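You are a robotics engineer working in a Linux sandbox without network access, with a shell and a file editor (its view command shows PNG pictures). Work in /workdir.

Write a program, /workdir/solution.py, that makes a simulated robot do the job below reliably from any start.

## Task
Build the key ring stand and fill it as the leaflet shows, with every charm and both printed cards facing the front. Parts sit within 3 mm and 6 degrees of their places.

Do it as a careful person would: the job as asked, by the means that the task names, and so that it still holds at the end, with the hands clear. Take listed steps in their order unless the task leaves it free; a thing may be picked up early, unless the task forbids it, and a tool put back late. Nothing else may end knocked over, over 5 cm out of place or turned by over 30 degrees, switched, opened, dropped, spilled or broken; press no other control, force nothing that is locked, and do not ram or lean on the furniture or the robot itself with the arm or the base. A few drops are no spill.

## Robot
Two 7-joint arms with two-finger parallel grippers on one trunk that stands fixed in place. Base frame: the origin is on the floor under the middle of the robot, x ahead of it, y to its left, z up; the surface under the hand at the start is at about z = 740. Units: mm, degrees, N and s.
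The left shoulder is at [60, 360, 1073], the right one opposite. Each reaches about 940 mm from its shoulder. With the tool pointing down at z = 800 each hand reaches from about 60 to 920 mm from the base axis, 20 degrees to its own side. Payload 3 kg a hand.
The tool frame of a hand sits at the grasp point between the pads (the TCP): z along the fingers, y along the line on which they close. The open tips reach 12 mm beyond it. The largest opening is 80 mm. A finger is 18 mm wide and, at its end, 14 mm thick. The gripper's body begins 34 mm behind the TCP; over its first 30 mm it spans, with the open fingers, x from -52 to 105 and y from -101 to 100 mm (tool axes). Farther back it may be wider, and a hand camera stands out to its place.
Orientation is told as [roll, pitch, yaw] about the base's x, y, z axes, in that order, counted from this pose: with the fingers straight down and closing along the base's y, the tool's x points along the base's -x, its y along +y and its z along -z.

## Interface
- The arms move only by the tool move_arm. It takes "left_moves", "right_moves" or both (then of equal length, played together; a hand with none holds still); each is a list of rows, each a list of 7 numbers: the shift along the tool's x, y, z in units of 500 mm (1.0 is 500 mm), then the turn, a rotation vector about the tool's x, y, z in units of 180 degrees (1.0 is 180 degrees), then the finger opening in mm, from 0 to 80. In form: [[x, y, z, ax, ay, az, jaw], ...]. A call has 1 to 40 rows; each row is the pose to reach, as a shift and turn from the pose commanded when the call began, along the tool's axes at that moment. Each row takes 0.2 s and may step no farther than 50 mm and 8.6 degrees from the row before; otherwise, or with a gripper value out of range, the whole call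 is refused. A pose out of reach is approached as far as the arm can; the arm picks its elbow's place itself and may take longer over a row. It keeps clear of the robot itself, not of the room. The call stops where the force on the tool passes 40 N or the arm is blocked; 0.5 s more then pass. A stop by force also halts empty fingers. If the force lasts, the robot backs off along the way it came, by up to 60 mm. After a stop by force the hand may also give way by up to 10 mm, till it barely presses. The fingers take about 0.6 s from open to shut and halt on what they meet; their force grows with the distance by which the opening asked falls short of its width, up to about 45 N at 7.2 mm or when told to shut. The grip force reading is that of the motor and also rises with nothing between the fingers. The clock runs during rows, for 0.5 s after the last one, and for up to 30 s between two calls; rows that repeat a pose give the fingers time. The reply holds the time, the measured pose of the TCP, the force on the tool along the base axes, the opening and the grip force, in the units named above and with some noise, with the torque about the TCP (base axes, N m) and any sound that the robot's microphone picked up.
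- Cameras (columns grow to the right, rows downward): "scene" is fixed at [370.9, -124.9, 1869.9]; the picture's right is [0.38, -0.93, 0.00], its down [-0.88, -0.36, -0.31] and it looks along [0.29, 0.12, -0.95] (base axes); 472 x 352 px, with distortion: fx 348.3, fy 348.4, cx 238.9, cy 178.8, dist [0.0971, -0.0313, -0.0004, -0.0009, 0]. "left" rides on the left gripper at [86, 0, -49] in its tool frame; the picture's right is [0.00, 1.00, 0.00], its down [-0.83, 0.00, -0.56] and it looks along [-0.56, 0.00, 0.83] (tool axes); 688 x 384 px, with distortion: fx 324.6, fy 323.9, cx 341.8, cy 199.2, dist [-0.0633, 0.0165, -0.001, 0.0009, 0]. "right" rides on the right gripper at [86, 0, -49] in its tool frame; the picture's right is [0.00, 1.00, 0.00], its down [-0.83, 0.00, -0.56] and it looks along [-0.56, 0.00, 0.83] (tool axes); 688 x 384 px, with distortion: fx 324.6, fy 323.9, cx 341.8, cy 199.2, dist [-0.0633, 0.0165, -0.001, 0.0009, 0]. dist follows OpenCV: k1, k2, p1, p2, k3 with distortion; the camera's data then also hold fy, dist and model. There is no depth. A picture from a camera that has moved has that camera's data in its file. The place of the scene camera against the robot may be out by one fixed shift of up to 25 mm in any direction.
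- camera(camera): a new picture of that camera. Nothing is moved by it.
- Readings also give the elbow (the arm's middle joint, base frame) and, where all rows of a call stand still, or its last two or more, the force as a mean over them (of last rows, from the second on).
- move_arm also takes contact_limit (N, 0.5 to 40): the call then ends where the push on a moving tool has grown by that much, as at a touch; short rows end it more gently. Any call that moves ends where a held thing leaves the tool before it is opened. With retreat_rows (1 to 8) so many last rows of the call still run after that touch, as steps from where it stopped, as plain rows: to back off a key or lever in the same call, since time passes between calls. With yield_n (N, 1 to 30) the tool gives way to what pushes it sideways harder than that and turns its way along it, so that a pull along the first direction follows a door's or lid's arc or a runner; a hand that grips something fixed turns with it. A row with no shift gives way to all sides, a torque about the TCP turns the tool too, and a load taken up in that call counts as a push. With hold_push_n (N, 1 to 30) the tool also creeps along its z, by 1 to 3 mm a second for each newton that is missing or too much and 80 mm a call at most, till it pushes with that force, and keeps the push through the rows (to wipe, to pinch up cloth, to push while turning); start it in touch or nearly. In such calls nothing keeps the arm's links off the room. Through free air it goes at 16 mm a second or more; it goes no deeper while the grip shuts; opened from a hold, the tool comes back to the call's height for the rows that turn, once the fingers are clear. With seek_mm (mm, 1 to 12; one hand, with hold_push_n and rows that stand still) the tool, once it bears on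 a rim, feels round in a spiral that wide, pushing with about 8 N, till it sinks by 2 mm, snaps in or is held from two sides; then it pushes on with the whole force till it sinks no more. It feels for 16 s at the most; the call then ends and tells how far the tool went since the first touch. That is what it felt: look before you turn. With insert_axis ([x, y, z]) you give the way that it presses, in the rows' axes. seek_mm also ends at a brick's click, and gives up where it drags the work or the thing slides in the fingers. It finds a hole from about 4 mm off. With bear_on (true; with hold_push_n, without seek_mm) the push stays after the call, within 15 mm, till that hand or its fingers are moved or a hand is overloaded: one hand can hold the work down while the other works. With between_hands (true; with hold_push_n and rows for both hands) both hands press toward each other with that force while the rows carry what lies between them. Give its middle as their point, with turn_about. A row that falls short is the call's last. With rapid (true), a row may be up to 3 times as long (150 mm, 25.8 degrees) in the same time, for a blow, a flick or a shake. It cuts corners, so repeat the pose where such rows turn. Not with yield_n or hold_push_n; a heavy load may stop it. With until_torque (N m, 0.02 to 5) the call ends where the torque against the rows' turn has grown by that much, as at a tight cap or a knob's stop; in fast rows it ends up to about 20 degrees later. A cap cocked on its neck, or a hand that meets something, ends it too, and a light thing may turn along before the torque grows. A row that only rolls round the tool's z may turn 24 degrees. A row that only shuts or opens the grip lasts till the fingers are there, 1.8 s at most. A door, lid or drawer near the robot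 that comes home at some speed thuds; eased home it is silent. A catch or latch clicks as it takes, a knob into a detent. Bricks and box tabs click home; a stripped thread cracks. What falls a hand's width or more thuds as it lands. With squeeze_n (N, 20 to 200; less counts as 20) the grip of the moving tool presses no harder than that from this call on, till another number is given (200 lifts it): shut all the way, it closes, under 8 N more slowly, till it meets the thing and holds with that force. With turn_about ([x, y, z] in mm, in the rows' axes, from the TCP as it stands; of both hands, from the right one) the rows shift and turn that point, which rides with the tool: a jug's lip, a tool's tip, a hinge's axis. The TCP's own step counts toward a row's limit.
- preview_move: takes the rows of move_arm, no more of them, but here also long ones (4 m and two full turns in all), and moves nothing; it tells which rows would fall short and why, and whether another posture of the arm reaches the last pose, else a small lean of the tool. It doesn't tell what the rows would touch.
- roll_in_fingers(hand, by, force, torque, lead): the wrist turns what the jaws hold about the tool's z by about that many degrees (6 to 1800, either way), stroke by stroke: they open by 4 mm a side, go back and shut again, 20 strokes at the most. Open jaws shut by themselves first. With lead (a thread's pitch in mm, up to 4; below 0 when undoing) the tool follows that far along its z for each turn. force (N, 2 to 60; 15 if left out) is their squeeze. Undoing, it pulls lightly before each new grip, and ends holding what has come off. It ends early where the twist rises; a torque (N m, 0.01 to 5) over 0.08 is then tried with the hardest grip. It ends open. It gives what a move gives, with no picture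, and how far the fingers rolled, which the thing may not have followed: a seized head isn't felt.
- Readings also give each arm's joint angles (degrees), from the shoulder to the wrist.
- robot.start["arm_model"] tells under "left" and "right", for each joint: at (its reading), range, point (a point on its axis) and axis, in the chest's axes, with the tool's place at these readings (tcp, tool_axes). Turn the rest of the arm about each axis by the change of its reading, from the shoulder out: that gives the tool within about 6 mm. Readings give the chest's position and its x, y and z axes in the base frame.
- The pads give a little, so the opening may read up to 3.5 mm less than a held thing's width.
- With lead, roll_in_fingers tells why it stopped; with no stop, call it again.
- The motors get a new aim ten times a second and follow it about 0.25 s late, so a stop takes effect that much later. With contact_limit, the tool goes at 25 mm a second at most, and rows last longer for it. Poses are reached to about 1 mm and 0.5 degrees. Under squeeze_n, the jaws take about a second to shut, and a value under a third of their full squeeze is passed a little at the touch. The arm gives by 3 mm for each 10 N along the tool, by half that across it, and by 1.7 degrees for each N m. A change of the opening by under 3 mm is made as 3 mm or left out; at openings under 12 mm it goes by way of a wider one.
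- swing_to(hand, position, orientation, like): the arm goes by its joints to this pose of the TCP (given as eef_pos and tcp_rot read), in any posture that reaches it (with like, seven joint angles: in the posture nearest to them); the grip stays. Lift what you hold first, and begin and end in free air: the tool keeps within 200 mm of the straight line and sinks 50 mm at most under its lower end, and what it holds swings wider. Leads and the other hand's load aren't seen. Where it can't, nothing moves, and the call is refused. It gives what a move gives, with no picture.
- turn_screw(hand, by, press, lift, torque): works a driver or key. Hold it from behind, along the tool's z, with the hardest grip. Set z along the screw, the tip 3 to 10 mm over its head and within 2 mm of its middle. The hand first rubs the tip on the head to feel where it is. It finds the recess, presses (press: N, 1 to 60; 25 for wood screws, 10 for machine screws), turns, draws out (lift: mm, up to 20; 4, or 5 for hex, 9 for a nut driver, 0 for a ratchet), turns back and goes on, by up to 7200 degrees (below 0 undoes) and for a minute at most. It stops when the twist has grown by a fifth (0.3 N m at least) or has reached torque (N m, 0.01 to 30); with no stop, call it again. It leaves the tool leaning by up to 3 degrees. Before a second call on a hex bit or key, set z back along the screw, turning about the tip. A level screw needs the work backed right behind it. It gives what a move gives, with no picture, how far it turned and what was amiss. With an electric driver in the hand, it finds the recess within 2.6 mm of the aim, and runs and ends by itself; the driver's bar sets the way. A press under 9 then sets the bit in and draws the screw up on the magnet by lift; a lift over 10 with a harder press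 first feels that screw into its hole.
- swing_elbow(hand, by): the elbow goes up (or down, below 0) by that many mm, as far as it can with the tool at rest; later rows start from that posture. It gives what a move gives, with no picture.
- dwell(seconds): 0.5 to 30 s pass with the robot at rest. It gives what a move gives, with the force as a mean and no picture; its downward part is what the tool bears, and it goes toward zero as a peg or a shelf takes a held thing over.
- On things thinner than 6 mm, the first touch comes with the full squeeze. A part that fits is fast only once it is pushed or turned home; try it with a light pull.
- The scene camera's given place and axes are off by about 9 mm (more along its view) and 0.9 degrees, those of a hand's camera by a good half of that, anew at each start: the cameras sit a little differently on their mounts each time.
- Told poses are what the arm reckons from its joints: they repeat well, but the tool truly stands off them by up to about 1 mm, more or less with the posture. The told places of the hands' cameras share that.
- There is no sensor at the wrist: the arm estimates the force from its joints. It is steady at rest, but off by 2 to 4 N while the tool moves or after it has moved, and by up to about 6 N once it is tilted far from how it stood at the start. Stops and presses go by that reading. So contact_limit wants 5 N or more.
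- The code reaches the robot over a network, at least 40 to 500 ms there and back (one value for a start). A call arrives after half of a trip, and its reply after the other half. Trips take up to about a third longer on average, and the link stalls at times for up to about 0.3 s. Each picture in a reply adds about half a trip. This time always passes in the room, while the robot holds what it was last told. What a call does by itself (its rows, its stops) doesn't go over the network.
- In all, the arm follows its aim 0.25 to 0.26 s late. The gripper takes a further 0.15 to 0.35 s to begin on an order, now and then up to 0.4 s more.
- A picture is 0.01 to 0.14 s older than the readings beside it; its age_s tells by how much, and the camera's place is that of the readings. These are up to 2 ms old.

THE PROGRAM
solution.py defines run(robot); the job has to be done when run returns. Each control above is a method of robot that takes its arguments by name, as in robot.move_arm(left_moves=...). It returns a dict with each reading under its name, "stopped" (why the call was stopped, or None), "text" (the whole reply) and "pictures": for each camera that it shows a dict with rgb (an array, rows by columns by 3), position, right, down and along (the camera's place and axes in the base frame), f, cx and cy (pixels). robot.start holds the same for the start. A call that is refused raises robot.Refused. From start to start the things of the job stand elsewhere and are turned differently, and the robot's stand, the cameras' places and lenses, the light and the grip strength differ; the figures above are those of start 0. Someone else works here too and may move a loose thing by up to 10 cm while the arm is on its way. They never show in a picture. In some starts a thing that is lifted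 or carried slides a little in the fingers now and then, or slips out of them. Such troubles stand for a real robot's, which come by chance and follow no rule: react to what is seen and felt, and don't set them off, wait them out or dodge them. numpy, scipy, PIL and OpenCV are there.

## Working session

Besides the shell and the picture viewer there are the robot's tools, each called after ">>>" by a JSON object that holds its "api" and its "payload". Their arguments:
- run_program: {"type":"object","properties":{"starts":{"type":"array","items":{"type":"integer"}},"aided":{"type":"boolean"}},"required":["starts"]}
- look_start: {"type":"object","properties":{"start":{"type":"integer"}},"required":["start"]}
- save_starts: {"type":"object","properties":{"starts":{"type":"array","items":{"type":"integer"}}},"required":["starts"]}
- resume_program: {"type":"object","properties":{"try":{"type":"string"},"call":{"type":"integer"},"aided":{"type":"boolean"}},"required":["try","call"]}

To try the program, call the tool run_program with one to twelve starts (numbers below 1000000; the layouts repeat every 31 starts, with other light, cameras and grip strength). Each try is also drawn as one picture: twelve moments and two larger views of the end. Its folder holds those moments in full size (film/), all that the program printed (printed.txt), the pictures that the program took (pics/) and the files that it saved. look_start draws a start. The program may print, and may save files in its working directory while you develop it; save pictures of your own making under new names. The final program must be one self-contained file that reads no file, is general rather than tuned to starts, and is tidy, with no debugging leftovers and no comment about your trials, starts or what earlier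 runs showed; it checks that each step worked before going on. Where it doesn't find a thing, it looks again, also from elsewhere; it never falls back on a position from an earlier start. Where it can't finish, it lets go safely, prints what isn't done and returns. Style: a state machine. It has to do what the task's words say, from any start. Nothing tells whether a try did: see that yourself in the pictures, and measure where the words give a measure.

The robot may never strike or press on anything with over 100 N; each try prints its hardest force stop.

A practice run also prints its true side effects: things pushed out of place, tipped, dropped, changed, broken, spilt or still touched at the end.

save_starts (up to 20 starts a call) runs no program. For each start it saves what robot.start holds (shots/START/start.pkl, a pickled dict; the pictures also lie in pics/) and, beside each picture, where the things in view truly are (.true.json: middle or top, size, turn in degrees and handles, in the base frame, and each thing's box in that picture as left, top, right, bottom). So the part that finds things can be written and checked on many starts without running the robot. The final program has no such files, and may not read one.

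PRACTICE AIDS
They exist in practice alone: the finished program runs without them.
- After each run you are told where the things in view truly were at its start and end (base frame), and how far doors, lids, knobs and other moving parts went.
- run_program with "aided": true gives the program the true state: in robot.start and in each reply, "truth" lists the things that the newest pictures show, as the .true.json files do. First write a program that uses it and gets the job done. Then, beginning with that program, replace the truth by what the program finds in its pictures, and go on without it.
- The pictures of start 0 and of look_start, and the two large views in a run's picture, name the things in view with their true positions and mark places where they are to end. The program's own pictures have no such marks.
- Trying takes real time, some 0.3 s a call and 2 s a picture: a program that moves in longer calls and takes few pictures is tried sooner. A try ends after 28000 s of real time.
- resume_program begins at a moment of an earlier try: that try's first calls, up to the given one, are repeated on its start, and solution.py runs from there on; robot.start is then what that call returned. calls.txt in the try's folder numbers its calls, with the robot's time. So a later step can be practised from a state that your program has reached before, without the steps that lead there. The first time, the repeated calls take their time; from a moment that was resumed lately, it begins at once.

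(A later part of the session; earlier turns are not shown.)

```bash
cd /workdir && cat src/e_stray.py && cat mk.py dev_tail.py
```

```text
# -------------------------------------------------------------------- finding a thing that fell

class Traces:
    """The edges in a picture that no known part accounts for, as a field and as pairs of rays."""

    def __init__(self, picture, parts):
        self.picture, self.eye = picture, picture.camera[:3, 3]
        occluders, unknown = picture.occluders(parts), np.ones(picture.rgb.shape[:2], np.float32)
        known = [Edges(picture, part, occluders) for part in parts]
        self.known, self.shown = np.vstack([edges.points for edges in known]), np.concatenate([edges.hits() for edges in known])
        for pixel in picture.project(self.known)[0]:
            cv2.circle(unknown, np.rint(pixel).astype(int).tolist(), 2, 0, -1)
        self.unknown = unknown
        unknown[picture.fingers_row:] = 0
        du, dv = picture.slopes
        doubled = np.dstack([(du * du - dv * dv).sum(2), (2 * du * dv).sum(2)])     # twice the edge's angle
        contrast = np.maximum(np.sqrt(np.linalg.norm(doubled, axis=2)) - 1.0, 0)
        self.field = cv2.GaussianBlur(unit(doubled) * (unknown * contrast / (contrast + 5))[..., None], (0, 0), 1.3)
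        detector = cv2.createLineSegmentDetector(cv2.LSD_REFINE_STD, 0.8, 0.6, 1.0)
        segments = np.vstack([detector.detect(np.ascontiguousarray(picture.rgb[..., k], np.uint8))[0].reshape(-1, 2, 2)
                              for k in range(3)])
        segments = segments[np.linalg.norm(segments[:, 1] - segments[:, 0], axis=1) > 14]
        segments = segments[sample(unknown, np.linspace(segments[:, 0], segments[:, 1], 12)).mean(0) > 0.55]
        self.rays = picture.rays(segments)

    def verdict(self, parts, part):
        """Of the part's edge points in view that no other edge lies near: how many are met, and how many there are.

        A known edge that the part would hide counts as one of them, and as met if it is missing.
        """
        edges = Edges(self.picture, part, self.picture.occluders(parts))
        own = sample(self.unknown, edges.pixels[None])[0] > 0.5 if len(edges.points) else []
        behind = Solids([(part.pose, part.shape.boxes)]).hide(self.known, self.eye)
        return np.array([edges.hits()[own].sum() + (~self.shown[behind]).sum() / 2, np.sum(own) + behind.sum() / 2])

    def evidence(self, points, along):
        """How plainly an edge in the given direction runs through each point of a table of points."""
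        pixels, inside = self.picture.project(points)
        du, dv = np.moveaxis(unit(self.picture.project(points + 0.5 * along)[0] - pixels), -1, 0)
        field = np.concatenate([sample(self.field, pixels[k:k + 30000]) for k in range(0, len(pixels), 30000)])
        return inside * (field[..., 0] * (dv * dv - du * du) - field[..., 1] * 2 * du * dv)


def stray_lines(traces, region, count=80):
    """The ends of straight edges in the region that two pictures show and the others bear out."""
    lines, sources = [], []
    for first, second in itertools.permutations(traces, 2):
        planes = [unit(np.cross(trace.rays[:, 0], trace.rays[:, 1])) for trace in (first, second)]
        depths = planes[1] @ (second.eye - first.eye) / (first.rays @ planes[1].T + 1e-12)
        ends = np.swapaxes(first.eye + depths[..., None] * first.rays[:, :, None], 1, 2)
        spans = (second.rays[:, 0] * second.rays[:, 1]).sum(1)
        valid = (np.einsum("abk,bek->abe", unit(ends.mean(2) - second.eye), second.rays) > spans[:, None]).all(2)
        valid &= ((ends > region[0]) & (ends < region[1])).all((2, 3)) & (np.abs(planes[0] @ planes[1].T) < 0.97)
        valid &= np.linalg.norm(ends[:, :, 1] - ends[:, :, 0], axis=2) > 15
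        lines.extend(ends[valid])
        sources.extend((first, segment) for segment in np.nonzero(valid)[0])
    if not lines:
        return []
    lines, kept, used = np.array(lines), [], set()
    points, ways = np.linspace(lines[:, 0], lines[:, 1], 12, axis=1), unit(lines[:, 1:] - lines[:, :1])
    for index in np.argsort(-sum(np.maximum(trace.evidence(points, ways).mean(1), 0) ** 0.5 for trace in traces)):
        line = lines[index]
        if sources[index] not in used and len(kept) < count and all(
                np.abs(line - other[::way]).max() > 3 for other in kept for way in (1, -1)):
            kept.append(line)
        used.add(sources[index])
    return kept


def line_frame(start, end):
    """A frame at the start of a line with its x along it."""
    hinge = np.cross([1, 0, 0], unit(end - start) + [0, 1e-6, 0])
    return from_vector(np.r_[start, unit(hinge) * np.degrees(np.arccos(unit(end - start)[0]))])


def swept_poses(shape, lines):
    """The poses in which an edge of the shape ends where one of the lines does, at every roll about it."""
    rolls, poses = np.array([pose(roll=angle) for angle in range(0, 360, 3)]), []
    for strand in np.flatnonzero(np.bincount(shape.strand) > 6):
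        points = shape.points[shape.strand == strand]
        edge = points[[0, -1]] + np.outer([-1, 1], points[1] - points[0])
        for line, way, own_way in itertools.product(lines, (1, -1), (1, -1)):
            if 0.55 < np.linalg.norm(line[1] - line[0]) / np.linalg.norm(edge[1] - edge[0]) < 1.08:
                poses.extend(line_frame(*line[::way]) @ rolls @ inv(line_frame(*edge[::own_way])))
    return np.array(poses).reshape(-1, 4, 4)


def find_in_fingers(picture, parts, card):
    """Fits a held card that may have turned far between the pads; returns how well the picture bears it out."""
    grasp, results = card.carrier, []
    before = grasp.local
    for turn in sorted(range(-96, 97, 12), key=abs):
        grasp.local = pose(z=6, pitch=turn) @ pose(z=-6) @ before
        fit([picture], parts, {grasp: [3, 0.4, 3, 0.2, 4, 0.2]})
        results.append((support([picture], parts, [card]), grasp.local))
        if results[-1][0] > 0.85:
            break
    quality, grasp.local = max(results, key=lambda result: result[0])
    return quality


def flips(shape):
    """The four ways round in which a card takes up the same room."""
    return [pose(*shape.middle) @ pose(roll=roll, yaw=yaw) @ pose(*-shape.middle) for roll in (0, 180) for yaw in (0, 180)]


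def lettering(picture, parts, card):
    """For each way round: how many points of the card's line of print show ink, and how many are in view."""
    half_width, low, high = CARDS[card.shape]
    spots = grid_probes(0, [-1.2], np.linspace(-half_width, half_width, 40), np.linspace(low, high, 6))[:, :3]
    either_way = [Part(card.name, card.shape, card.pose @ flip) for flip in flips(card.shape)]
    eye, occluders, counts = picture.camera[:3, 3], picture.occluders(parts + either_way), []
    contrast = np.linalg.norm(np.dstack(picture.slopes), axis=2) / (cv2.blur(picture.rgb.sum(2), (15, 15)) + 60)
    for flip in flips(card.shape):
        points = apply(card.pose @ flip, spots)
        pixels, clear = picture.project(points)
        clear &= unit(points - eye) @ (card.pose @ flip)[:3, 0] > 0.35
        clear &= ~np.any([occluders.hide(apply(card.pose @ flip, spots + [0, y, z]), eye)
                          for y in (-2, 2) for z in (-2, 2)], axis=0)
        counts.append([(clear & (sample(contrast, pixels[None])[0] > 0.03)).sum(), clear.sum()])
    return np.array(counts)


def face_forward(card, counts):
    """Books a card as lying the way round that its lettering shows; a face out of view may or may not be printed."""
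    options = [card.local @ flip for flip in flips(card.shape)]
    likely = (counts[:, 0] + 4) / (counts[:, 1] + 20) + [0.01 * option[2, 2] * card.fallen for option in options]
    card.local = options[likely.argmax()]


def lies_at_rest(part, others):
    """Whether a part touches something without lying inside it."""
    points = apply(part.pose, (part.shape.points - part.shape.middle) * 0.9 + part.shape.middle)
    buried = sum(other.shape.contains(apply(inv(other.pose), points + [0, 0, 1.5])) for other in others)
    return Solids([(part.pose, part.shape.bulk)]).clearances(obstacles(others)).min() < 4 and np.mean(buried > 0) < 0.3


def find_fallen(pictures, parts, part, region, expected):
    """Moves a part to the pose, of any tilt, in which the pictures show it; returns how well they do."""
    shape, others = part.shape, [other for other in parts if other is not part]
    traces = [Traces(picture, others) for picture in pictures]
    guesses = np.concatenate([expected, swept_poses(shape, stray_lines(traces, region))])
    for count, keep in ((14, 3000), (120, 3000)):
        some = np.random.default_rng(0).permutation(len(shape.points))[:count]
        points, along = (vectors[some] @ np.swapaxes(guesses[:, :3, :3], 1, 2) for vectors in (shape.points, shape.along))
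        points += guesses[:, None, :3, 3]
        scores = sum(trace.evidence(points, along).mean(1) for trace in traces) - 9 * (points[..., 2].min(1) < region[0, 2])
        guesses = guesses[np.argsort(-scores)[:keep]]
    distinct = list(expected)
    for guess in guesses:
        if len(distinct) < len(expected) + 6 and not any(shape.coincide(guess, other, 3) for other in distinct):
            distinct.append(guess)
    results = []
    for part.local in distinct:
        fit(pictures, parts, {part: [1.5, 1.5, 1.5, 2, 2, 2]})
        met, count = sum(trace.verdict(parts, part) for trace in traces) * [lies_at_rest(part, others), 1]
        results.append((met - 0.5 * count, met / max(count, 100), part.local))
    _, quality, part.local = max(results, key=lambda result: result[0])
    return quality


"""mk.py [final] | [stop N] [resume RUNDIR CALL] [hook FILE]"""
import sys,glob,pickle,base64
src=''.join(open(f).read() for f in sorted(glob.glob('/workdir/src/[a-y]_*.py')))
a=sys.argv[1:]
if 'final' not in a:
    cfg=''
    if 'stop' in a: cfg+=f"_STOP_AFTER = {a[a.index('stop')+1]}\n"
    if 'hook' in a: cfg+=open(a[a.index('hook')+1]).read()+'\n'
    if 'resume' in a:
        d,c=a[a.index('resume')+1:][:2];L=pickle.load(open(d+'/log.pkl','rb'))
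        print('snapshots at',list(L['snaps']))
        st=dict(L['log'][0][2]);st['pictures']={k:{kk:vv for kk,vv in v.items() if kk!='rgb'} for k,v in st['pictures'].items()}
        if 'scene' in a: L['snaps'][int(c)]=pickle.load(open(a[a.index('scene')+1],'rb'))[1]
        cfg+='_RESUME = %r\n'%base64.b64encode(pickle.dumps(dict(start=st,snap=L['snaps'][int(c)],call=int(c)))).decode()
    src+=open('/workdir/dev_tail.py').read().replace('#CONFIG\n',cfg)
open('/workdir/solution.py','w').write(src)


# ================= development wrapper =================
import pickle as _pickle, base64 as _b64, time as _time, traceback as _tb
np.set_printoptions(precision=2, suppress=True, linewidth=200)
import builtins as _bi
_TRACE = []
def print(*a):
    s = ' '.join(map(str, a)); _TRACE.append(s)
    if not (s.startswith((' ', 'PLAN', 'INSPECT')) or s.endswith(' is in')): _bi.print(s)
_SHAPES = {k: v for k, v in globals().items() if isinstance(v, Shape)}
class _Logged:
    def __init__(s, robot, start):
        s.robot, s.start, s.log, s.t, s.last = robot, start, [('start', None, start)], 0, 'left'
        s.Refused = robot.Refused
    def err(s, a, r, rows):
        arm = getattr(s.job, a); T = tool(*r[a + '_eef_pos'], *r[a + '_tcp_rot']); aim = arm.aim
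        if rows: aim = aim @ from_vector(np.array(rows[-1][:6]) * np.repeat([500, 180], 3))
        return np.r_[(T - aim)[:3, 3], to_vector(T @ inv(aim))[3:]].round(1)
    def __getattr__(s, name):
        def call(**k):
            r = getattr(s.robot, name)(**k); s.log.append((name, k, r)); s.t = r.get('time', s.t)
            if name != 'camera':
                side = [a for a in ('left', 'right') if a + '_moves' in k] or [k.get('hand', 'left')]
                if name == 'dwell': side = [s.last]
                s.last = side[-1]
                a = side[0]; rows = k.get(a + '_moves', [])
                snd = [l for l in r['text'].split('\n') if 'sound' in l.lower() or 'reach' in l.lower()]
                print(f"    #{len(s.log)-1+_OFFSET} {s.t:.0f}s {name[:4]} {''.join(x[0] for x in side)} n{len(rows)}", np.array(r[a + '_eef_pos']), 'e', s.err(a, r, rows), 'F', np.array(r[a + '_wrist_force']).round(1),
                      'gap', r[a + '_finger_gap'], r[a + '_grasp_force'], r['stopped'] or '', *snd)
            else:
                print(f"    #{len(s.log)-1+_OFFSET} cam {k['camera']}")
            return r
        return call
def _snapshot(job):
    def ref(c):
        if c is None: return None
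        for a in job.arms:
            if c is a.grasp: return a.side
        return job.parts.index(c)
    simple = {k: v for k, v in vars(job).items() if isinstance(v, (int, float, bool, str, np.ndarray, type(None)))}
    return dict(parts=[(p.name, [k for k, v in _SHAPES.items() if v is p.shape][0], p.local, ref(p.carrier), p.lean) for p in job.parts],
                seats={s.label: ref(s.part) if s.part in job.parts else 0 for s in job.seats if s.part}, fallen=[p.fallen for p in job.parts],
                origins=[p.origin and (p.origin.local, p.origin.host and ref(p.origin.host.part)) for p in job.parts], found=[ref(p) for p in job.just_found], simple=simple,
                arms=[{k: v for k, v in vars(a).items() if isinstance(v, (int, float, np.ndarray))} for a in job.arms])
def _restore(job, snap):
    job.parts = [Part(n, _SHAPES[s], np.eye(4)) for n, s, *_ in snap['parts']]
    for p, (n, s, local, c, lean) in zip(job.parts, snap['parts']):
        p.local, p.lean, p.carrier = local, lean, None if c is None else job.parts[c]
    vars(job).update(snap['simple'])
    job.base = job.parts[0]; job.rack = [p for p in job.parts if p.shape is RACK][0]
    job.board = next((p for p in job.parts if p.shape is BOARD), None) or Part('board', BOARD, levelled(job.rack) @ RACK_TO_BOARD)
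    job.seats = leaflet(job.base)
    if isinstance(snap['seats'], list):
        old = [s.label for s in job.seats[:8]] + [f'{c} key ring in row {r}' for c, r in zip('yellow blue red white red red white white blue blue yellow yellow'.split(), '111123322332')]
        snap = dict(snap, seats={l: k for l, k in zip(old, snap['seats']) if k is not None})
    for s in job.seats: s.part = job.parts[snap['seats'][s.label]] if s.label in snap['seats'] else None
    for p, f, o in zip(job.parts, snap.get('fallen', []), snap.get('origins', [])):
        p.fallen = f; p.origin = o and Seat('former place', p.name, o[0], None if o[1] is None else Seat('', '', None, part=job.parts[o[1]]))
    job.just_found = [job.parts[k] for k in snap.get('found', [])]
    for a, d in zip(job.arms, snap['arms']): vars(a).update(d)
    if job.board not in job.parts: job.parts.insert(1, job.board)
_fit, _support = fit, support
def fit(pictures, parts, doubts, *a, **k):
    before = {p: p.pose for p in doubts}
    r = _fit(pictures, parts, doubts, *a, **k)
    if _VERBOSE[0]:
        for p in doubts: print('      fit', p.name, to_vector(inv(before[p]) @ p.pose))
    return r
def support(pictures, parts, wanted, *a, **k):
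    r = _support(pictures, parts, wanted, *a, **k)
    if _VERBOSE[0]: print('      support', wanted[0].name, np.round(r, 2))
    return r
_astray = Job.astray
def _astray2(self, picture, parts):
    if len(parts) > 1:
        v = _VERBOSE[0]; _VERBOSE[0] = False
        self.measure(picture, self.base)
        for seat in self.seats:
            if seat.part in parts:
                found, quality = self.seen_pose(picture, seat.part)
                print("INSPECT", seat.label, to_vector(inv(seat.part.pose) @ found).round(1), round(quality, 2))
        r = _astray(self, picture, parts); _VERBOSE[0] = v
        return r
    return _astray(self, picture, parts)
Job.astray = _astray2
_face_forward = face_forward
def face_forward(card, counts):
    print('      lettering', counts.tolist()); _face_forward(card, counts)
_VERBOSE = [False]; _OFFSET = 0; _RESUME = None; _STOP_AFTER = None; _HOOK = None
#CONFIG
def run(robot):
    global _OFFSET
    snaps = {}
    res = _pickle.loads(_b64.b64decode(_RESUME)) if _RESUME else None
    R = _Logged(robot, res['start'] if res else robot.start)
    job = R.job = Job(R)
    if res:
        _restore(job, res['snap']); _OFFSET = res['call']
    count = [0]
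    for st in State:
        def wrap(name, f):
            def g():
                if name == 'survey' and res and not snaps:
                    return State.CHOOSE
                _VERBOSE[0] = name != 'survey'
                if name == 'choose':
                    try: snaps[len(R.log) - 1 + _OFFSET] = _snapshot(job)
                    except Exception as e: print('no snapshot', e)
                    count[0] += 1
                    if _STOP_AFTER and count[0] > _STOP_AFTER: return None
                print(f"  [{name}]")
                r = f()
                if name == 'recover':
                    p = job.plan.part; print('FOUND', p.name, 'fallen' if p.fallen else 'seated', p.middle.round(), 'x', p.pose[:3, 0], 'z', p.pose[:3, 2])
                if r in (State.TAKE, State.PICK_UP, State.HAND_OVER) or name == 'regrip':
                    p = job.relay if r is State.HAND_OVER else job.plan
                    print(f"PLAN @{len(R.log)-1+_OFFSET}", p.arm.side, p.part.name, '->', p.seat.label if p.seat else 'drag' if p.drag else 'free',
                          np.round(p.grip.pose[:3, 3]), p.grip.pose[:3, 2], p.grip.width)
                return r
            return g
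        setattr(job, st.value, wrap(st.value, getattr(job, st.value)))
    if _HOOK: _HOOK(job, R)
    try:
        job.run()
    except Exception:
        print(_tb.format_exc())
    finally:
        if getattr(robot, 'replay', False) is not True:
            _pickle.dump(dict(log=R.log, snaps=snaps, offset=_OFFSET, resumed=res), open('log.pkl', 'wb'))
        print('END', R.t)
        if getattr(robot, 'replay', False) is not True: open('trace.txt', 'w').write('\n'.join(_TRACE) + '\n')
    return job
```

```bash
cd /workdir && cat src/c_vision.py; cat t35.py t36.py rp.py; ls v/sc_*; cat hook_drop.py
```

```text
# -------------------------------------------------------------------------------------- vision

def told_pose(data):
    """The pose of a camera as the robot tells it."""
    matrix = pose(*data["position"])
    axes = np.array([data["right"], data["down"], data["along"]], float).T
    matrix[:3, :3] = Rotation.from_matrix(axes).as_matrix()
    return matrix


class Picture:
    """A picture of a hand camera, placed by the arm's own readings and the camera's fitted mount."""

    def __init__(self, data, arm, watched=()):
        self.arm, self.hand = arm, arm.pose
        self.hands = [each.fingers() for each in (arm, *watched)]
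        self.rgb = data["rgb"].astype(np.float32)
        self.focal = np.array([data["f"], data.get("fy", data["f"])])
        self.centre = np.array([data["cx"], data["cy"]])
        self.distortion = data.get("dist", np.zeros(5))
        smooth = cv2.GaussianBlur(self.rgb, (0, 0), 0.6)
        self.slopes = [cv2.Sobel(smooth, cv2.CV_32F, *order, scale=1 / 8) for order in ((1, 0), (0, 1))]

    @property
    def camera(self):
        return self.hand @ self.arm.mount

    def project(self, points):
        """Pixel places of points, and whether they lie in the picture."""
        local = apply(inv(self.camera), points)
        depth = np.maximum(local[..., 2], 1.0)
        x, y = np.clip(local[..., 0] / depth, -3, 3), np.clip(local[..., 1] / depth, -3, 3)
        k1, k2, p1, p2, k3 = self.distortion
        r = x * x + y * y
        radial = 1 + r * (k1 + r * (k2 + r * k3))
        bent = np.stack([x * radial + 2 * p1 * x * y + p2 * (r + 2 * x * x),
                         y * radial + 2 * p2 * x * y + p1 * (r + 2 * y * y)], -1)
        pixels = bent * self.focal + self.centre
        size = np.array(self.rgb.shape[1::-1])
        return pixels, (local[..., 2] > 10) & ((pixels > 3) & (pixels < size - 4)).all(-1) & (r < 2)

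    def rays(self, pixels):
        """The directions in which these pixels look."""
        lens = np.array([[self.focal[0], 0, self.centre[0]], [0, self.focal[1], self.centre[1]], [0, 0, 1]])
        flat = cv2.undistortPoints(pixels.reshape(-1, 1, 2).astype(float), lens, np.array(self.distortion, float))
        return unit(np.insert(flat.reshape(pixels.shape), 2, 1, axis=-1)) @ self.camera[:3, :3].T

    @property
    def fingers_row(self):
        """The row of the picture at which the fingers begin."""
        return int(self.project(apply(self.hand, np.array([9.0, 0, 13])))[0][1])

    def occluders(self, parts):
        return Solids(self.hands + [(part.pose, part.shape.bulk) for part in parts if part.shape is not BOARD])


def sample(image, pixels, method=cv2.INTER_LINEAR):
    pixels = pixels.astype(np.float32)
    return cv2.remap(image, pixels[..., 0], pixels[..., 1], method, borderMode=cv2.BORDER_REPLICATE)


class Edges:
    """The edge points of one part that a picture should show, and how they move in it."""

    def __init__(self, picture, part, occluders):
        self.picture, self.part = picture, part
        shape, frame, eye = part.shape, part.pose, picture.camera[:3, 3]
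        sight = apply(inv(frame), eye) - shape.points
        scale = picture.focal[0] / np.linalg.norm(sight, axis=1)
        facing = np.einsum("nfk,nk->nf", shape.normals, unit(sight))
        wide_faces = (facing * shape.widths * scale[:, None] > 2.5).all(1)
        outline = (facing > 0).sum(1) == 1
        sideways = np.abs((unit(sight) * shape.along).sum(1)) < 0.96
        points = apply(frame, shape.points)
        keep = np.flatnonzero((outline | wide_faces) & sideways & picture.project(points)[1])
        keep = keep[~occluders.hide(apply(frame, shape.lookouts[keep]), eye)]
        self.points, self.strand = points[keep], shape.strand[keep]
        self.trust = 2 / (1 + np.bincount(self.strand, minlength=1)[self.strand] / 8)   # one edge's points err alike
        self.pixels = picture.project(self.points)[0]
        motion = np.stack([picture.project(self.points + 0.01 * axis)[0] - self.pixels for axis in np.eye(3)], -1)
        self.tangent = unit(np.einsum("nik,nk->ni", motion, shape.along[keep] @ frame[:3, :3].T))
        self.normal = self.tangent[:, ::-1] * [1, -1]
        self.gradient = np.einsum("ni,nik->nk", self.normal, motion) / 0.01

    def jacobian(self, frame):
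        """Pixels across the edge for each mm and degree of motion in the given frame."""
        turning = np.radians(np.cross(self.points - frame[:3, 3], self.gradient))
        return np.c_[self.gradient @ frame[:3, :3], turning @ frame[:3, :3]]

    def strength(self, offsets):
        """How strong a like-directed edge is at these offsets across each point, from 0 to 1."""
        if not len(self.points):
            return np.zeros((0, len(offsets)))
        pixels = self.pixels[:, None] + offsets[:, None] * self.normal[:, None]
        du, dv = (sample(slope, pixels, cv2.INTER_CUBIC) for slope in self.picture.slopes)
        across, along = (np.linalg.norm(du * way[:, None, :1] + dv * way[:, None, 1:], axis=2)
                         for way in (self.normal, self.tangent))
        contrast = np.maximum(np.sqrt(np.maximum(across ** 2 - 2 * along ** 2, 0)) - 1.0, 0)
        return contrast / (contrast + 8.0)

    def hits(self, play=0.0):
        """For each point, whether the picture has an edge on it, give or take play mm."""
        offsets, window = np.arange(-7, 7.1, 0.5), np.hypot(1, play * np.linalg.norm(self.gradient, axis=1))
        measured, weight = nearest_peaks(self.strength(offsets), offsets, 0 * window, window[:, None])
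        return (np.abs(measured) < window) & (weight > 0.15)


def nearest_peaks(strength, offsets, expected, window):
    """For each point the offset and strength of the best edge near the expected offset."""
    before, here, after = strength[:, :-2], strength[:, 1:-1], strength[:, 2:]
    merit = np.where((here > before) & (here >= after), here, 0)
    merit = merit * np.exp(-0.5 * ((offsets[1:-1] - expected[:, None]) / window) ** 2)
    rows, best = np.arange(len(strength)), merit.argmax(1)
    a, b, c = before[rows, best], here[rows, best], after[rows, best]
    between = np.clip(0.5 * (a - c) / np.minimum(a - 2 * b + c, -1e-9), -0.5, 0.5)
    found = merit[rows, best] > 0.02
    return offsets[1 + best] + between * (offsets[1] - offsets[0]), np.where(found, b, 0)


def best_step(jacobian, strength, offsets):
    """Searches the whole range of doubt (one unit per unknown) for the step that meets most edges."""
    random = np.random.default_rng(0)
    rows = random.permutation(len(jacobian))[:700]
    jacobian, strength = jacobian[rows], strength[rows]
    mean, spread = np.zeros(jacobian.shape[1]), np.eye(jacobian.shape[1])
    for blur in (4, 3, 3, 2, 2, 1, 1):
        steps = random.multivariate_normal(mean, spread, 1200)
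        columns = np.rint((steps @ jacobian.T - offsets[0]) / (offsets[1] - offsets[0])).astype(int)
        met = gaussian_filter1d(strength, blur, axis=1)[np.arange(len(rows)), columns.clip(0, len(offsets) - 1)]
        elite = steps[np.argsort(0.2 * (steps ** 2).sum(1) - met.sum(1))[:30]]
        mean, spread = elite.mean(0), 2 * np.cov(elite.T) + 1e-4 * np.eye(len(mean))
    return elite[0]


def fit(pictures, parts, doubts, camera_doubt=None, search=True):
    """Moves parts, each with all that rides on it, until their edges lie on those of the pictures.

    doubts maps each free part to the likely error of its pose along and about its own axes. With
    camera_doubt the mount of the pictures' camera is fitted along with them.
    """
    arm, free = pictures[0].arm, list(doubts)
    priors = [part.local for part in free] + [arm.mount]
    scale = np.concatenate([*doubts.values(), np.zeros(6) if camera_doubt is None else camera_doubt])
    total = np.zeros(len(scale))
    for searching in ([True] if search else []) + [False, False]:
        found, blocks = [], []
        for picture in pictures:
            occluders = picture.occluders(parts)
            for part in parts:
                if any(part.rides_on(mover) for mover in free):
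                    edges = Edges(picture, part, occluders)
                    found.append(edges)
                    blocks.append(np.hstack([edges.jacobian(mover.pose) * part.rides_on(mover) for mover in free]
                                            + [-edges.jacobian(picture.camera)]))
        jacobian = np.vstack(blocks) * scale
        if len(jacobian) < 6:
            return
        reach = np.clip(3 * np.percentile(np.linalg.norm(jacobian, axis=1), 90), 6, 45) if searching else 6
        offsets = np.arange(-reach, reach, 0.5)
        strength = np.vstack([edges.strength(offsets) for edges in found])
        trust = np.concatenate([edges.trust for edges in found])
        step = best_step(jacobian, strength * trust[:, None], offsets) if searching else np.zeros(len(scale))
        for window in (2.0, 1.5, 1.0, 1.0):
            measured, weight = nearest_peaks(strength, offsets, jacobian @ step, window)
            weight = trust * weight / (1 + (2 * (measured - jacobian @ step) / window) ** 2)
            normal = jacobian.T @ (jacobian * weight[:, None]) + np.eye(len(scale))
            step = np.linalg.solve(normal, jacobian.T @ (weight * measured) - total)
        total += step
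        *locals_, arm.mount = (prior @ from_vector(change)
                               for prior, change in zip(priors, (total * scale).reshape(-1, 6)))
        for part, local in zip(free, locals_):
            part.local = local


def support(pictures, parts, wanted, play=0.0, fewest=10):
    """The share of the wanted parts' visible edges that the pictures show."""
    hits = np.concatenate([Edges(picture, part, picture.occluders(parts)).hits(play) for picture in pictures for part in wanted])
    return float(hits.mean()) if len(hits) >= fewest else 0.0


from rp import *
def scene(f):
    d,s=pickle.load(open(f,'rb'));L=load(d);job=Job(Dummy(L['log'][0][2]));restore(job,s);return job,job.just_found[0]
if __name__=='__main__':
  for f in sys.argv[1:]:
    job,part=scene(f)
    if part.shape not in CARDS: continue
    t=time.time();a=best_plan(job.parts,pick_ups(job.arms,job.parts,part),[]);t1=time.time();b=best_plan(job.parts,scoops(job.arms,job.parts,part),[])
    print(f[5:-4],part.name,part.middle.round(),part.pose[:3,0],'| grip',a and (a.arm.side,a.grip.width,a.taking[:3,2]),'| scoop',b and (b.arm.side,b.opening,b.entry[:3,3].round(),b.entry[:3,2],b.taking[:3,3].round()),'%.0f+%.0fs'%(t1-t,time.time()-t1))
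from t35 import *
names=['f']*6+['body','bump','cam','brk','wrist','top']
def why(job,part,T,gap):
    H=Solids([(T,hand_boxes(gap))]);best=(99,)
    for p in job.parts:
        if p is not part:
            c=H.clearances(Solids([(p.pose,p.shape.bulk)]))
            if c.min()<best[0]: best=(round(float(c.min()),1),names[c.argmin()],p.name)
    return best
if __name__=='__main__':
  job,card=scene(sys.argv[1]);parts=job.parts
  print([(p.name,p.middle.round().tolist()) for p in parts if p.shape in CARDS and np.linalg.norm(p.middle-card.middle)<130])
  corners, solids, itself = card.shape.boxes[0], obstacles(parts, card), Solids([(card.pose, card.shape.bulk)])
  half, up = np.ptp(corners, axis=0) / 2, np.sign(card.pose[2, 0]) * np.eye(3)[0]
  for outward in (*np.eye(3)[1:], *-np.eye(3)[1:]):
        edge = frame_of(corners.mean(0) + outward * half - up, up, -outward)
        length, span = 2 * np.abs(outward) @ half, np.abs(edge[:3, 0]) @ half - 8
        lying = card.pose @ edge
        slope, askew = np.degrees([np.arctan2(-lying[2, 2], lying[2, 1]), np.arcsin(lying[2, 0])])
        print('edge',lying[:3,3].round(),'slope',round(slope),'askew',round(askew));R=[]
        for lean, aside, twist, opening, turn in itertools.product((26, 18, 10), np.linspace(-span, span, 5), askew*np.array([1,-1,0,2]), (18, 30), (0, 180)):
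            rise = 90 - lean - slope
            def hand(lifted, inward, bite, off_pad=opening / 2):
                return (lying @ pose(z=length, roll=lifted) @ pose(aside, 0, inward - length, roll=rise - lifted)@ pose(0, off_pad, pitch=twist) @ pose(z=bite - 12, yaw=turn))
            T=hand(0,-4,4);R.append((room(solids,[T],opening)[0],lean,round(aside),round(twist),opening,turn,T))
        for r in sorted(R,key=lambda r:-r[0])[:3]: print('   ',r[1:-1],why(job,card,r[-1],r[4]),'self',room(itself,[r[-1]],r[4]).round(1),r[-1][:3,2],[round(a.margin(r[-1])) for a in job.arms])
# offline replay of a logged run with the current sources
from devlib import *
def load(d): return pickle.load(open(d+'/log.pkl','rb'))
exec(open('/workdir/dev_tail.py').read().split('_fit, _support = fit')[0].replace("globals().items()","list(globals().items())"))
import builtins;print=builtins.print
class Dummy:
    Refused=KeyError
    def __init__(s,start): s.start=start
def job_at(L,call):
    job=Job(Dummy(L['log'][0][2]));_restore(job,L['snaps'][call]);return job
def reply(L,call): return L['log'][call-L['offset']][2]
def picture(L,job,call):
    side=L['log'][call-L['offset']][1]['camera'];arm=job.left if side=='left' else job.right
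    for c in range(call,L['offset'],-1):
        if L['log'][c-L['offset']][0]!='camera': arm.read(reply(L,c));break
    return Picture(reply(L,call)['pictures'][side],arm)
def resurvey(L):
    """survey with the current sources from the logged pictures"""
    class Rep:
        Refused=KeyError
        def __init__(s): s.start=L['log'][0][2];s.i=0
        def __getattr__(s,name):
            def f(**k):
                while True:
                    s.i+=1;n,a,r=L['log'][s.i]
                    if n==name: return r
            return f
    job=Job(Rep());job.survey();return job
def gam(im,g=.7): return (255*(im/255.)**g).astype(np.uint8)
def both(p,parts,s,crop=None,only=None):
    a=overlay(p,parts,s=s,crop=crop,only=only);r=overlay(p,parts,s=s,crop=crop,only=[Part('',SIDE,pose(z=1e5))])
    return gam(np.hstack([r,a]) if a.shape[1]<=900 else np.vstack([r,a]))
restore=_restore;snapshot=_snapshot
v/sc_024_start74_0.pkl
v/sc_024_start74_1.pkl
v/sc_024_start74_2.pkl
v/sc_024_start74_3.pkl
v/sc_024_start74_4.pkl
v/sc_024_start74_5.pkl
v/sc_024_start74_6.pkl
v/sc_025_start0_0.pkl
v/sc_025_start13_0.pkl
v/sc_025_start16_0.pkl
v/sc_025_start21_0.pkl
v/sc_025_start28_0.pkl
v/sc_025_start5_0.pkl
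v/sc_025_start9_0.pkl
v/sc_026_start74_207.pkl
v/sc_026_start74_227.pkl
v/sc_026_start74_239.pkl
v/sc_026_start74_308.pkl
v/sc_026_start74_355.pkl
v/sc_028_start109_185.pkl
v/sc_028_start109_91.pkl
v/sc_028_start110_254.pkl
def _drop(job, R, row):
    """practice only: opens the fingers in the given row of the carry"""
    arm, seat, part = job.plan.arm, job.plan.seat, job.plan.part
    goal = raised(seat.pose @ inv(arm.grasp.local @ part.local), seat.depth + HOVER)
    path = arm.path(*plan_route(arm, job.parts, goal, arm.gap))[:row + 4]
    rows = [[*map(float, to_vector(inv(arm.aim) @ t) / np.repeat([500, 180], 3)), 0.0 if k < row else float(job.plan.opening)] for k, t in enumerate(path)]
    arm.read(R.move_arm(**{arm.side + '_moves': rows})); arm.aim = path[-1]
    arm.move(jaw=0)
    print('DROPPED', part.name, 'row', row, 'at', path[min(row + 1, len(path) - 1)][:3, 3].round())
    raise Stopped('artificial drop')
def _HOOK(job, R):
    rng = np.random.default_rng(_SEED + int(R.start['left_eef_pos'][0] * 10))
    inner = job.set_in; dropped = []
    which = _WHICH(rng)
    def set_in():
        part = job.plan.part
        if part in dropped or not which(part, len(dropped)): return inner()
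        dropped.append(part)
        _drop(job, R, int(rng.integers(*_ROWS)))
    job.set_in = set_in
```

```bash
cd /workdir && cat t37.py; echo ------; cat t38.py; echo ------; cat last.py; echo -----; cat devlib.py | head -60; cat ed.py; cat dryall.sh; cat t15.py; grep -n "BOARD\b" src/*.py | grep -v "^src/b_kit"
```

```text
from rp import *
ims=[]
for d in sys.argv[1:]:
    L=load(d);job=job_at(L,min(L['snaps']));P=[]
    for c in range(1,min(L['snaps'])+1):
        if L['log'][c][0]=='camera': P.append(picture(L,job,c))
    xs,ys=np.arange(430,1000,1.0),np.arange(-100,680,1.0)
    Q=[p for p in P if p.arm.side=='left']
    im=np.dstack([plan_view(Q,[p.rgb[...,k] for p in Q],xs,ys,TABLE_Z) for k in range(3)])
    im=gam((im*1.15).clip(0,255))
    for x in range(450,1000,50): im[x-430,::6]=(255,0,0)
    for y in range(-100,680,50): im[::6,y+100]=(0,0,255)
    c=apply(job.board.pose,np.array([[-165,439,0],[165,439,0]]));print(d,job.rack.pose[:3,3],c.round(),job.left.wall)
    ims.append(im[:,::-1])
save('v/p.png',tile(ims,2))
------
from rp import *
L=load('runs/028_start109');job=job_at(L,164);a=job.left
print(a.model['range'].T)
for x,y in ((495,465),(495,250),(495,0),(545,415),(495,515)):
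  print(x,y)
  for down in (0,20,38):
    row=[]
    for az in (-60,-30,0,20,40,60,75):
        z=np.array([np.cos(np.radians(az))*np.cos(np.radians(down)),np.sin(np.radians(az))*np.cos(np.radians(down)),-np.sin(np.radians(down))])
        s=''
        for flip in (1,-1):
            yy=np.cross(np.cross(z,[0,0,flip]),z);T=frame_of(np.array([x,y,741.]),yy,z);q=a.posture(T)
            s+=' %s'%('--------------' if q is None else '%4d%4d%5d%s'%(q[4],q[5],q[6],'*' if a.margin(T)>0 else ' '))
        row.append(f'{az}:'+s)
    print('  ',down,' |'.join(row))
------
# last.py RUNDIR [n] [crop]: the last n hand pictures tiled
from rp import *
L=load(sys.argv[1]);n=int(sys.argv[2]) if len(sys.argv)>2 else 9
ims=[gam(r['pictures'][k['camera']]['rgb']) for nm,k,r in L['log'] if nm=='camera'][-n:]
if len(sys.argv)>3:
    x0,y0,x1,y1=map(int,sys.argv[3].split(','));ims=[im[y0:y1,x0:x1] for im in ims]
save('v/p.png',tile(ims,3 if ims[0].shape[1]<500 else 2))
-----
import pickle,glob,json,time,sys,re
import numpy as np,cv2
np.set_printoptions(precision=2,suppress=True,linewidth=170)
for _f in sorted(glob.glob('/workdir/src/[a-y]_*.py')): exec(compile(open(_f).read(),_f,'exec'))
class FakeArm:
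    def __init__(s,side,st,gap=12):
        s.side=side;s.calibration=np.eye(4);s.gap=gap
        s.mount=inv(tool(*st[side+'_eef_pos'],*st[side+'_tcp_rot']))@told_pose(st['pictures'][side])
def loadlog(path,skip=0):
    log=pickle.load(open(path,'rb'));A={s:FakeArm(s,log[0]) for s in('left','right')}
    return [Picture(r['pictures'][s],A[s]) for r in log[skip:] for s in A if s in r.get('pictures',{})],A
def overlay(p,parts,s=2,only=None,crop=None):
    im=cv2.resize(p.rgb.clip(0,255).astype(np.uint8),None,fx=s,fy=s,interpolation=cv2.INTER_CUBIC);occ=p.occluders(parts)
    off=np.arange(-3,3.1,.5)
    for part in only or parts:
        e=Edges(p,part,occ);st=e.strength(off);m,w=nearest_peaks(st,off,np.zeros(len(st)),1.)
        for q,ok in zip(e.pixels,(abs(m)<1)&(w>.15)):
            cv2.circle(im,tuple(np.round(((q+.5)*s-.5)*16).astype(int).tolist()),12,(0,255,0) if ok else (255,0,255),-1,cv2.LINE_AA,4)
    if crop: im=im[int(crop[1]*s):int(crop[3]*s),int(crop[0]*s):int(crop[2]*s)]
    return im
def save(n,im): cv2.imwrite(n,np.ascontiguousarray(im[:,:,::-1]) if im.ndim==3 else im)
def tile(ims,c=2):
    ims=list(ims)+[ims[0]*0]*(-len(ims)%c)
    return np.vstack([np.hstack(ims[i:i+c]) for i in range(0,len(ims),c)])
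def truth(start):
    T={}
    for f in glob.glob(f'/workdir/shots/{start%31}/pics/*.true.json'):
        for t in json.load(open(f))['things']: T[(t['name'],tuple(t['centre']))]=t
    return list(T.values())
def ortho(p,frame,w,h,s=2):
    g=np.stack(np.meshgrid(np.arange(-w*s,w*s)/s,np.arange(-h*s,h*s)/s,indexing='xy'),-1);g=np.concatenate([g,0*g[...,:1]],-1)
    px,ok=p.project(apply(frame,g));return (sample(p.rgb,px,cv2.INTER_CUBIC)*ok[...,None]).clip(0,255).astype(np.uint8)
def calibrated(st,run='011'):
    P,A=loadlog(f'runs/{run}_start{st}/log.pkl',1)
    t=[t for t in truth(st) if 'stand base' in t['name']][0]
    for side in A:
        base=Part('base',BASE,pose(t['centre'][0],t['centre'][1],DECK_Z,yaw=t['yaw']+90))
        Q=[p for p in P if p.arm.side==side]
        for k in (1,0): fit(Q,[base],{base:[4,4,.3,.05,.05,1.5]},[4,4,8,.5,.5,.5],search=k)
    return P,A,base
def gridded(im,w,h,s,step=10):
    im=im.copy()
    for k in range(-30,31):
        u=int((k*step+w)*s);v=int((k*step+h)*s)
        if 0<=u<im.shape[1]: im[:6,u]=(0,255,255);im[::4,u]=(0,255,255) if k%5==0 else im[::4,u]
        if 0<=v<im.shape[0]: im[v,:6]=(0,255,255);im[v,::4]=(0,255,255) if k%5==0 else im[v,::4]
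    return im
def sub(f,a,b,n=1):
    f='/workdir/src/'+f if not f.startswith('/') else f
    s=open(f).read();assert s.count(a)>=1,(f,a);open(f,'w').write(s.replace(a,b) if n==0 else s.replace(a,b,n))
def between(f,a,b,new):
    f='/workdir/src/'+f;s=open(f).read();i=s.index(a);j=s.index(b,i);open(f,'w').write(s[:i]+new+s[j:])
export OMP_NUM_THREADS=1 OPENBLAS_NUM_THREADS=1 Q=1; seq 0 30 | xargs -P 2 -I{} sh -c 'echo {} $(python t15.py {} 2>&1 | grep -E "TROUBLE|ops|Error" | head -2)' | sort -n | cut -c1-110 | awk '{printf "%s | ", $0} END {print ""}' | sed 's/worst room.margin//g'
# dry run of all plans from the true layouts
from t6 import *
import os
def layout(st):
    T=truth(st);D=pickle.load(open(f'shots/{st}/start.pkl','rb'));job=Job(Replay([D]))
    dx=50 if st in(3,8,13,17,18,25) else 0;dy=50 if st in(5,13,18,24) else -50 if st in(3,8,12,19) else 0
    b=[t for t in T if 'stand base' in t['name']][0]
    job.base=job.add('base',BASE,pose(*b['centre'][:2],DECK_Z,yaw=b['yaw']+90))
    h=job.add('parts holder',HOLDER,pose(795+dx,-320+dy,DECK_Z))
    for y in(90,20): job.add('side',SIDE,pose(0,y),h)
    job.add('post',POST,pose(0,-60,yaw=90),h)
    job.rack=job.add('card rack',RACK,pose(702.5+dx,270+dy,768))
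    names=['sign','price card']+[dict(b='blue',w='white',y='yellow',r='red')[c] for c in 'bwyrrywbwbry']
    for n,s,(x,y,_) in zip(names,[SIGN,PRICE_CARD]+12*[KEY_RING],RACK_SLOTS): job.add(n,s,pose(x,y,2),job.rack,CARD_LEAN if s is KEY_RING else 0)
    R=[t for t in T if 'rail' in t['name']]
    if len(R)!=3: print('rails seen',len(R))
    for t in R: job.add('rail',RAIL,pose(*t['centre'][:2],773,yaw=t['yaw']+90))
    for k in range(len(R),3): job.add('rail',RAIL,pose(686-57*(k-len(R))+dx,-325+dy,773))
    job.left.wall=job.rack.pose[1,3]+RACK_TO_WALL
    job.board=job.add('board',BOARD,job.rack.pose@RACK_TO_BOARD)
    job.site=building_site(job.base,job.board,job.parts,job.left)
    job.seats=leaflet(job.base);return job
if __name__=='__main__':
    for st in map(int,sys.argv[1:]):
        print(st);dry(layout(st),len(sys.argv)==2 and not os.environ.get("Q"))
src/c_vision.py:54:        return Solids(self.hands + [(part.pose, part.shape.bulk) for part in parts if part.shape is not BOARD])
src/g_plans.py:11:RACK_TO_BOARD = pose(7.4, -300, BOARD_Z - RACK_TOP)
src/g_plans.py:361:                     if not part.rides_on(base) and part.shape is not BOARD])
src/g_plans.py:368:    return np.maximum(np.abs(feet).max(1) + 10 - BOARD.boxes[0][1, 0], 0)
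src/j_job.py:250:        self.board = self.add("board", BOARD, levelled(self.rack) @ RACK_TO_BOARD)
```

```bash
cd /workdir && cat src/d_search.py | sed -n 1,146p
```

```text
# ------------------------------------------------------------------- finding things on the table

TABLE = np.array([[490.0, -560.0], [900.0, 520.0]])     # where the middle of a thing may lie


def ramp(values, start, end):
    return np.clip((values - start) / (end - start), 0, 1)


def local_contrast(brightness, width, full):
    level = np.log(brightness + 10)
    return np.tanh((level - cv2.GaussianBlur(level, (0, 0), width)) / full)


def light_wood(red, green, blue):
    return local_contrast(red + green, 6, 0.15)


def white(red, green, blue):
    return np.maximum(local_contrast(blue, 30, 0.6), 0) * ramp(blue / red, 0.62, 0.75)


def teal(red, green, blue):
    return ramp(red / green, 0.78, 0.62) * ramp(blue / green, 0.6, 0.75) * ramp(blue / green, 1.3, 1.15)


def card_colour(red, green, blue):
    return np.max([ramp(green / red, 0.55, 0.42), ramp(blue / red, 1.3, 1.55),
                   ramp(blue / green, 0.42, 0.3) * ramp(green / red, 0.7, 0.76)], axis=0)


def grid_probes(weight, xs, ys, zs):
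    return np.array([(*point, weight) for point in itertools.product(xs, ys, zs)])


@dataclass
class Pattern:
    """What a thing looks like: a colour measure, and weighted points at which to read it."""
    measure: callable
    probes: np.ndarray
    height: float
    yaws: np.ndarray
    room: tuple = (15, 15)      # no second find this near to the first, along its x and y


def base_pattern():
    """The top is lighter than its holes and than what lies around it."""
    on_top = np.flatnonzero(BASE.normals[:, :, 2].max(1) > 0)[::4]
    points, outward = BASE.points[on_top], BASE.normals[on_top].sum(1) * [1, 1, 0]
    beside = np.where(BASE.widths[on_top, :1] == ENDLESS, 1.5, 3.0)
    probes = [np.c_[points - 3 * outward, np.ones(len(points))], np.c_[points + beside * outward, -np.ones(len(points))]]
    return Pattern(light_wood, np.vstack(probes), DECK_Z, np.arange(-90, 90, 2.0))


def rail_pattern():
    ys = np.arange(-115, 116, 10.0)
    probes = [grid_probes(1, (-9, 9), ys, [-8]), grid_probes(-0.7, (-25, 25), ys, [-8]),
              grid_probes(-1, (-9, 9), (-136, -128, 128, 136), [-8])]
    return Pattern(white, np.vstack(probes), BOARD_Z + 24, np.arange(-90, 90, 2.0), room=(22, 200))


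def holder_pattern():
    xs, ys = np.arange(-64, 65, 8.0), (90, 20)
    probes = [grid_probes(1, xs, ys, [8]), grid_probes(1, xs[xs > -20], ys, [34]), grid_probes(2, xs[xs > 28], ys, [62]),
              grid_probes(-0.5, xs, (110, 55, 0), [8]), grid_probes(-2, xs[xs < -28], ys, [62])]
    return Pattern(teal, np.vstack(probes), DECK_Z, np.arange(-180, 180, 4.0))


def rack_pattern():
    xs, ys, heights = np.array(RACK_ROWS[:3]) - 2, np.add.outer(RACK_COLUMNS, (-17, 17)).ravel(), (12, 32, 48)
    probes = [grid_probes(1, xs, ys, heights), grid_probes(-1, xs - 20, ys, [32]), grid_probes(-1, xs + 20, ys, [32]),
              grid_probes(-2, xs, (-135, -64, 0, 64, 135), [48])]
    return Pattern(card_colour, np.vstack(probes), BOARD_Z + 19, np.arange(-45, 46, 3.0))


PATTERNS = {BASE: base_pattern(), RAIL: rail_pattern(), HOLDER: holder_pattern(), RACK: rack_pattern()}


def plan_view(pictures, images, xs, ys, z):
    """The mean of the images, each drawn onto the level plane at height z."""
    points = np.stack([*np.meshgrid(xs, ys, indexing="ij"), np.full((len(xs), len(ys)), z)], -1)
    total, count = 0.0, 0.5
    for picture, image in zip(pictures, images):
        pixels, inside = picture.project(points)
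        inside &= pixels[..., 1] < picture.fingers_row
        total, count = total + sample(image, pixels) * inside, count + inside
    return (total / count).astype(np.float32)


def candidates(pictures, pattern, region, count):
    """The level poses within the region at which the pictures best show the pattern."""
    cell = 2.5
    rim = int(np.linalg.norm(pattern.probes[:, :2], axis=1).max() / cell) + 2
    xs, ys = (np.arange(low - rim * cell, high + rim * cell, cell) for low, high in region.T)
    images = [pattern.measure(*np.moveaxis(cv2.GaussianBlur(p.rgb, (0, 0), 0.8) + 3, 2, 0)) for p in pictures]
    layers = {z: plan_view(pictures, images, xs, ys, pattern.height + z) for z in set(pattern.probes[:, 2])}
    size = len(xs) - 2 * rim, len(ys) - 2 * rim
    best, best_yaw = np.full(size, -np.inf), np.zeros(size)
    for yaw in pattern.yaws:
        score = np.zeros(size, np.float32)
        cells = np.rint(apply(pose(yaw=yaw), pattern.probes[:, :3])[:, :2] / cell).astype(int) + rim
        for (i, j), (z, weight) in zip(cells, pattern.probes[:, 2:]):
            score += float(weight) * layers[z][i:i + size[0], j:j + size[1]]
        best_yaw[score > best] = yaw
        best = np.maximum(best, score)
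    places = np.stack([*np.meshgrid(xs[rim:-rim], ys[rim:-rim], indexing="ij"), np.zeros(size)], -1)
    found = []
    for _ in range(count):
        peak = np.unravel_index(best.argmax(), size)
        found.append(pose(*places[peak][:2], pattern.height, yaw=best_yaw[peak]))
        best[(np.abs(apply(inv(found[-1]), places)[..., :2]) < pattern.room).all(-1)] = -np.inf
    return found


def settle(pictures, parts, part, guess):
    """Fits a loose part from a rough guess, and returns how well the pictures bear it out.

    The search cannot tell a base from one turned round, or a flat rail from one rolled on an edge.
    """
    family = [other for other in parts if other.rides_on(part)]
    doubt = [4, 4, 3, 0.8, 8, 1.5] if part.shape is RAIL else [6, 6, 0.7, 0.15, 0.15, 1.5]
    results = []
    for roll in (0, -20, 20) if part.shape is RAIL else (0,):
        part.local = guess @ pose(z=-12 - abs(roll) / 7, pitch=roll) @ pose(z=12)
        fit(pictures, parts, {part: doubt})
        for turn in (0, 180) if part.shape is BASE else (0,):
            part.local = part.local @ pose(yaw=turn)
            results.append((support(pictures, parts, family, fewest=100), part.local))
    quality, part.local = max(results, key=lambda result: result[0])
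    return quality


def face_colour(pictures, parts, part):
    """The colour of the bare card of a key ring, as shares of red, green and blue."""
    spots = grid_probes(0, (-1.2, 1.2), (-18, -14, 14, 18), np.arange(8, 43, 5.0))[:, :3]
    seen = []
    for picture in pictures:
        eye = picture.camera[:3, 3]
        sight = unit(apply(inv(part.pose), eye) - spots)
        points = apply(part.pose, spots)
        pixels, inside = picture.project(points)
        clear = inside & (sight[:, 0] * np.sign(spots[:, 0]) > 0.15) & ~picture.occluders(parts).hide(points, eye)
        seen.extend(sample(picture.rgb, pixels[None])[0, clear])
    return np.median(seen / (np.sum(seen, axis=1, keepdims=True) + 1), axis=0) if len(seen) >= 8 else None
```

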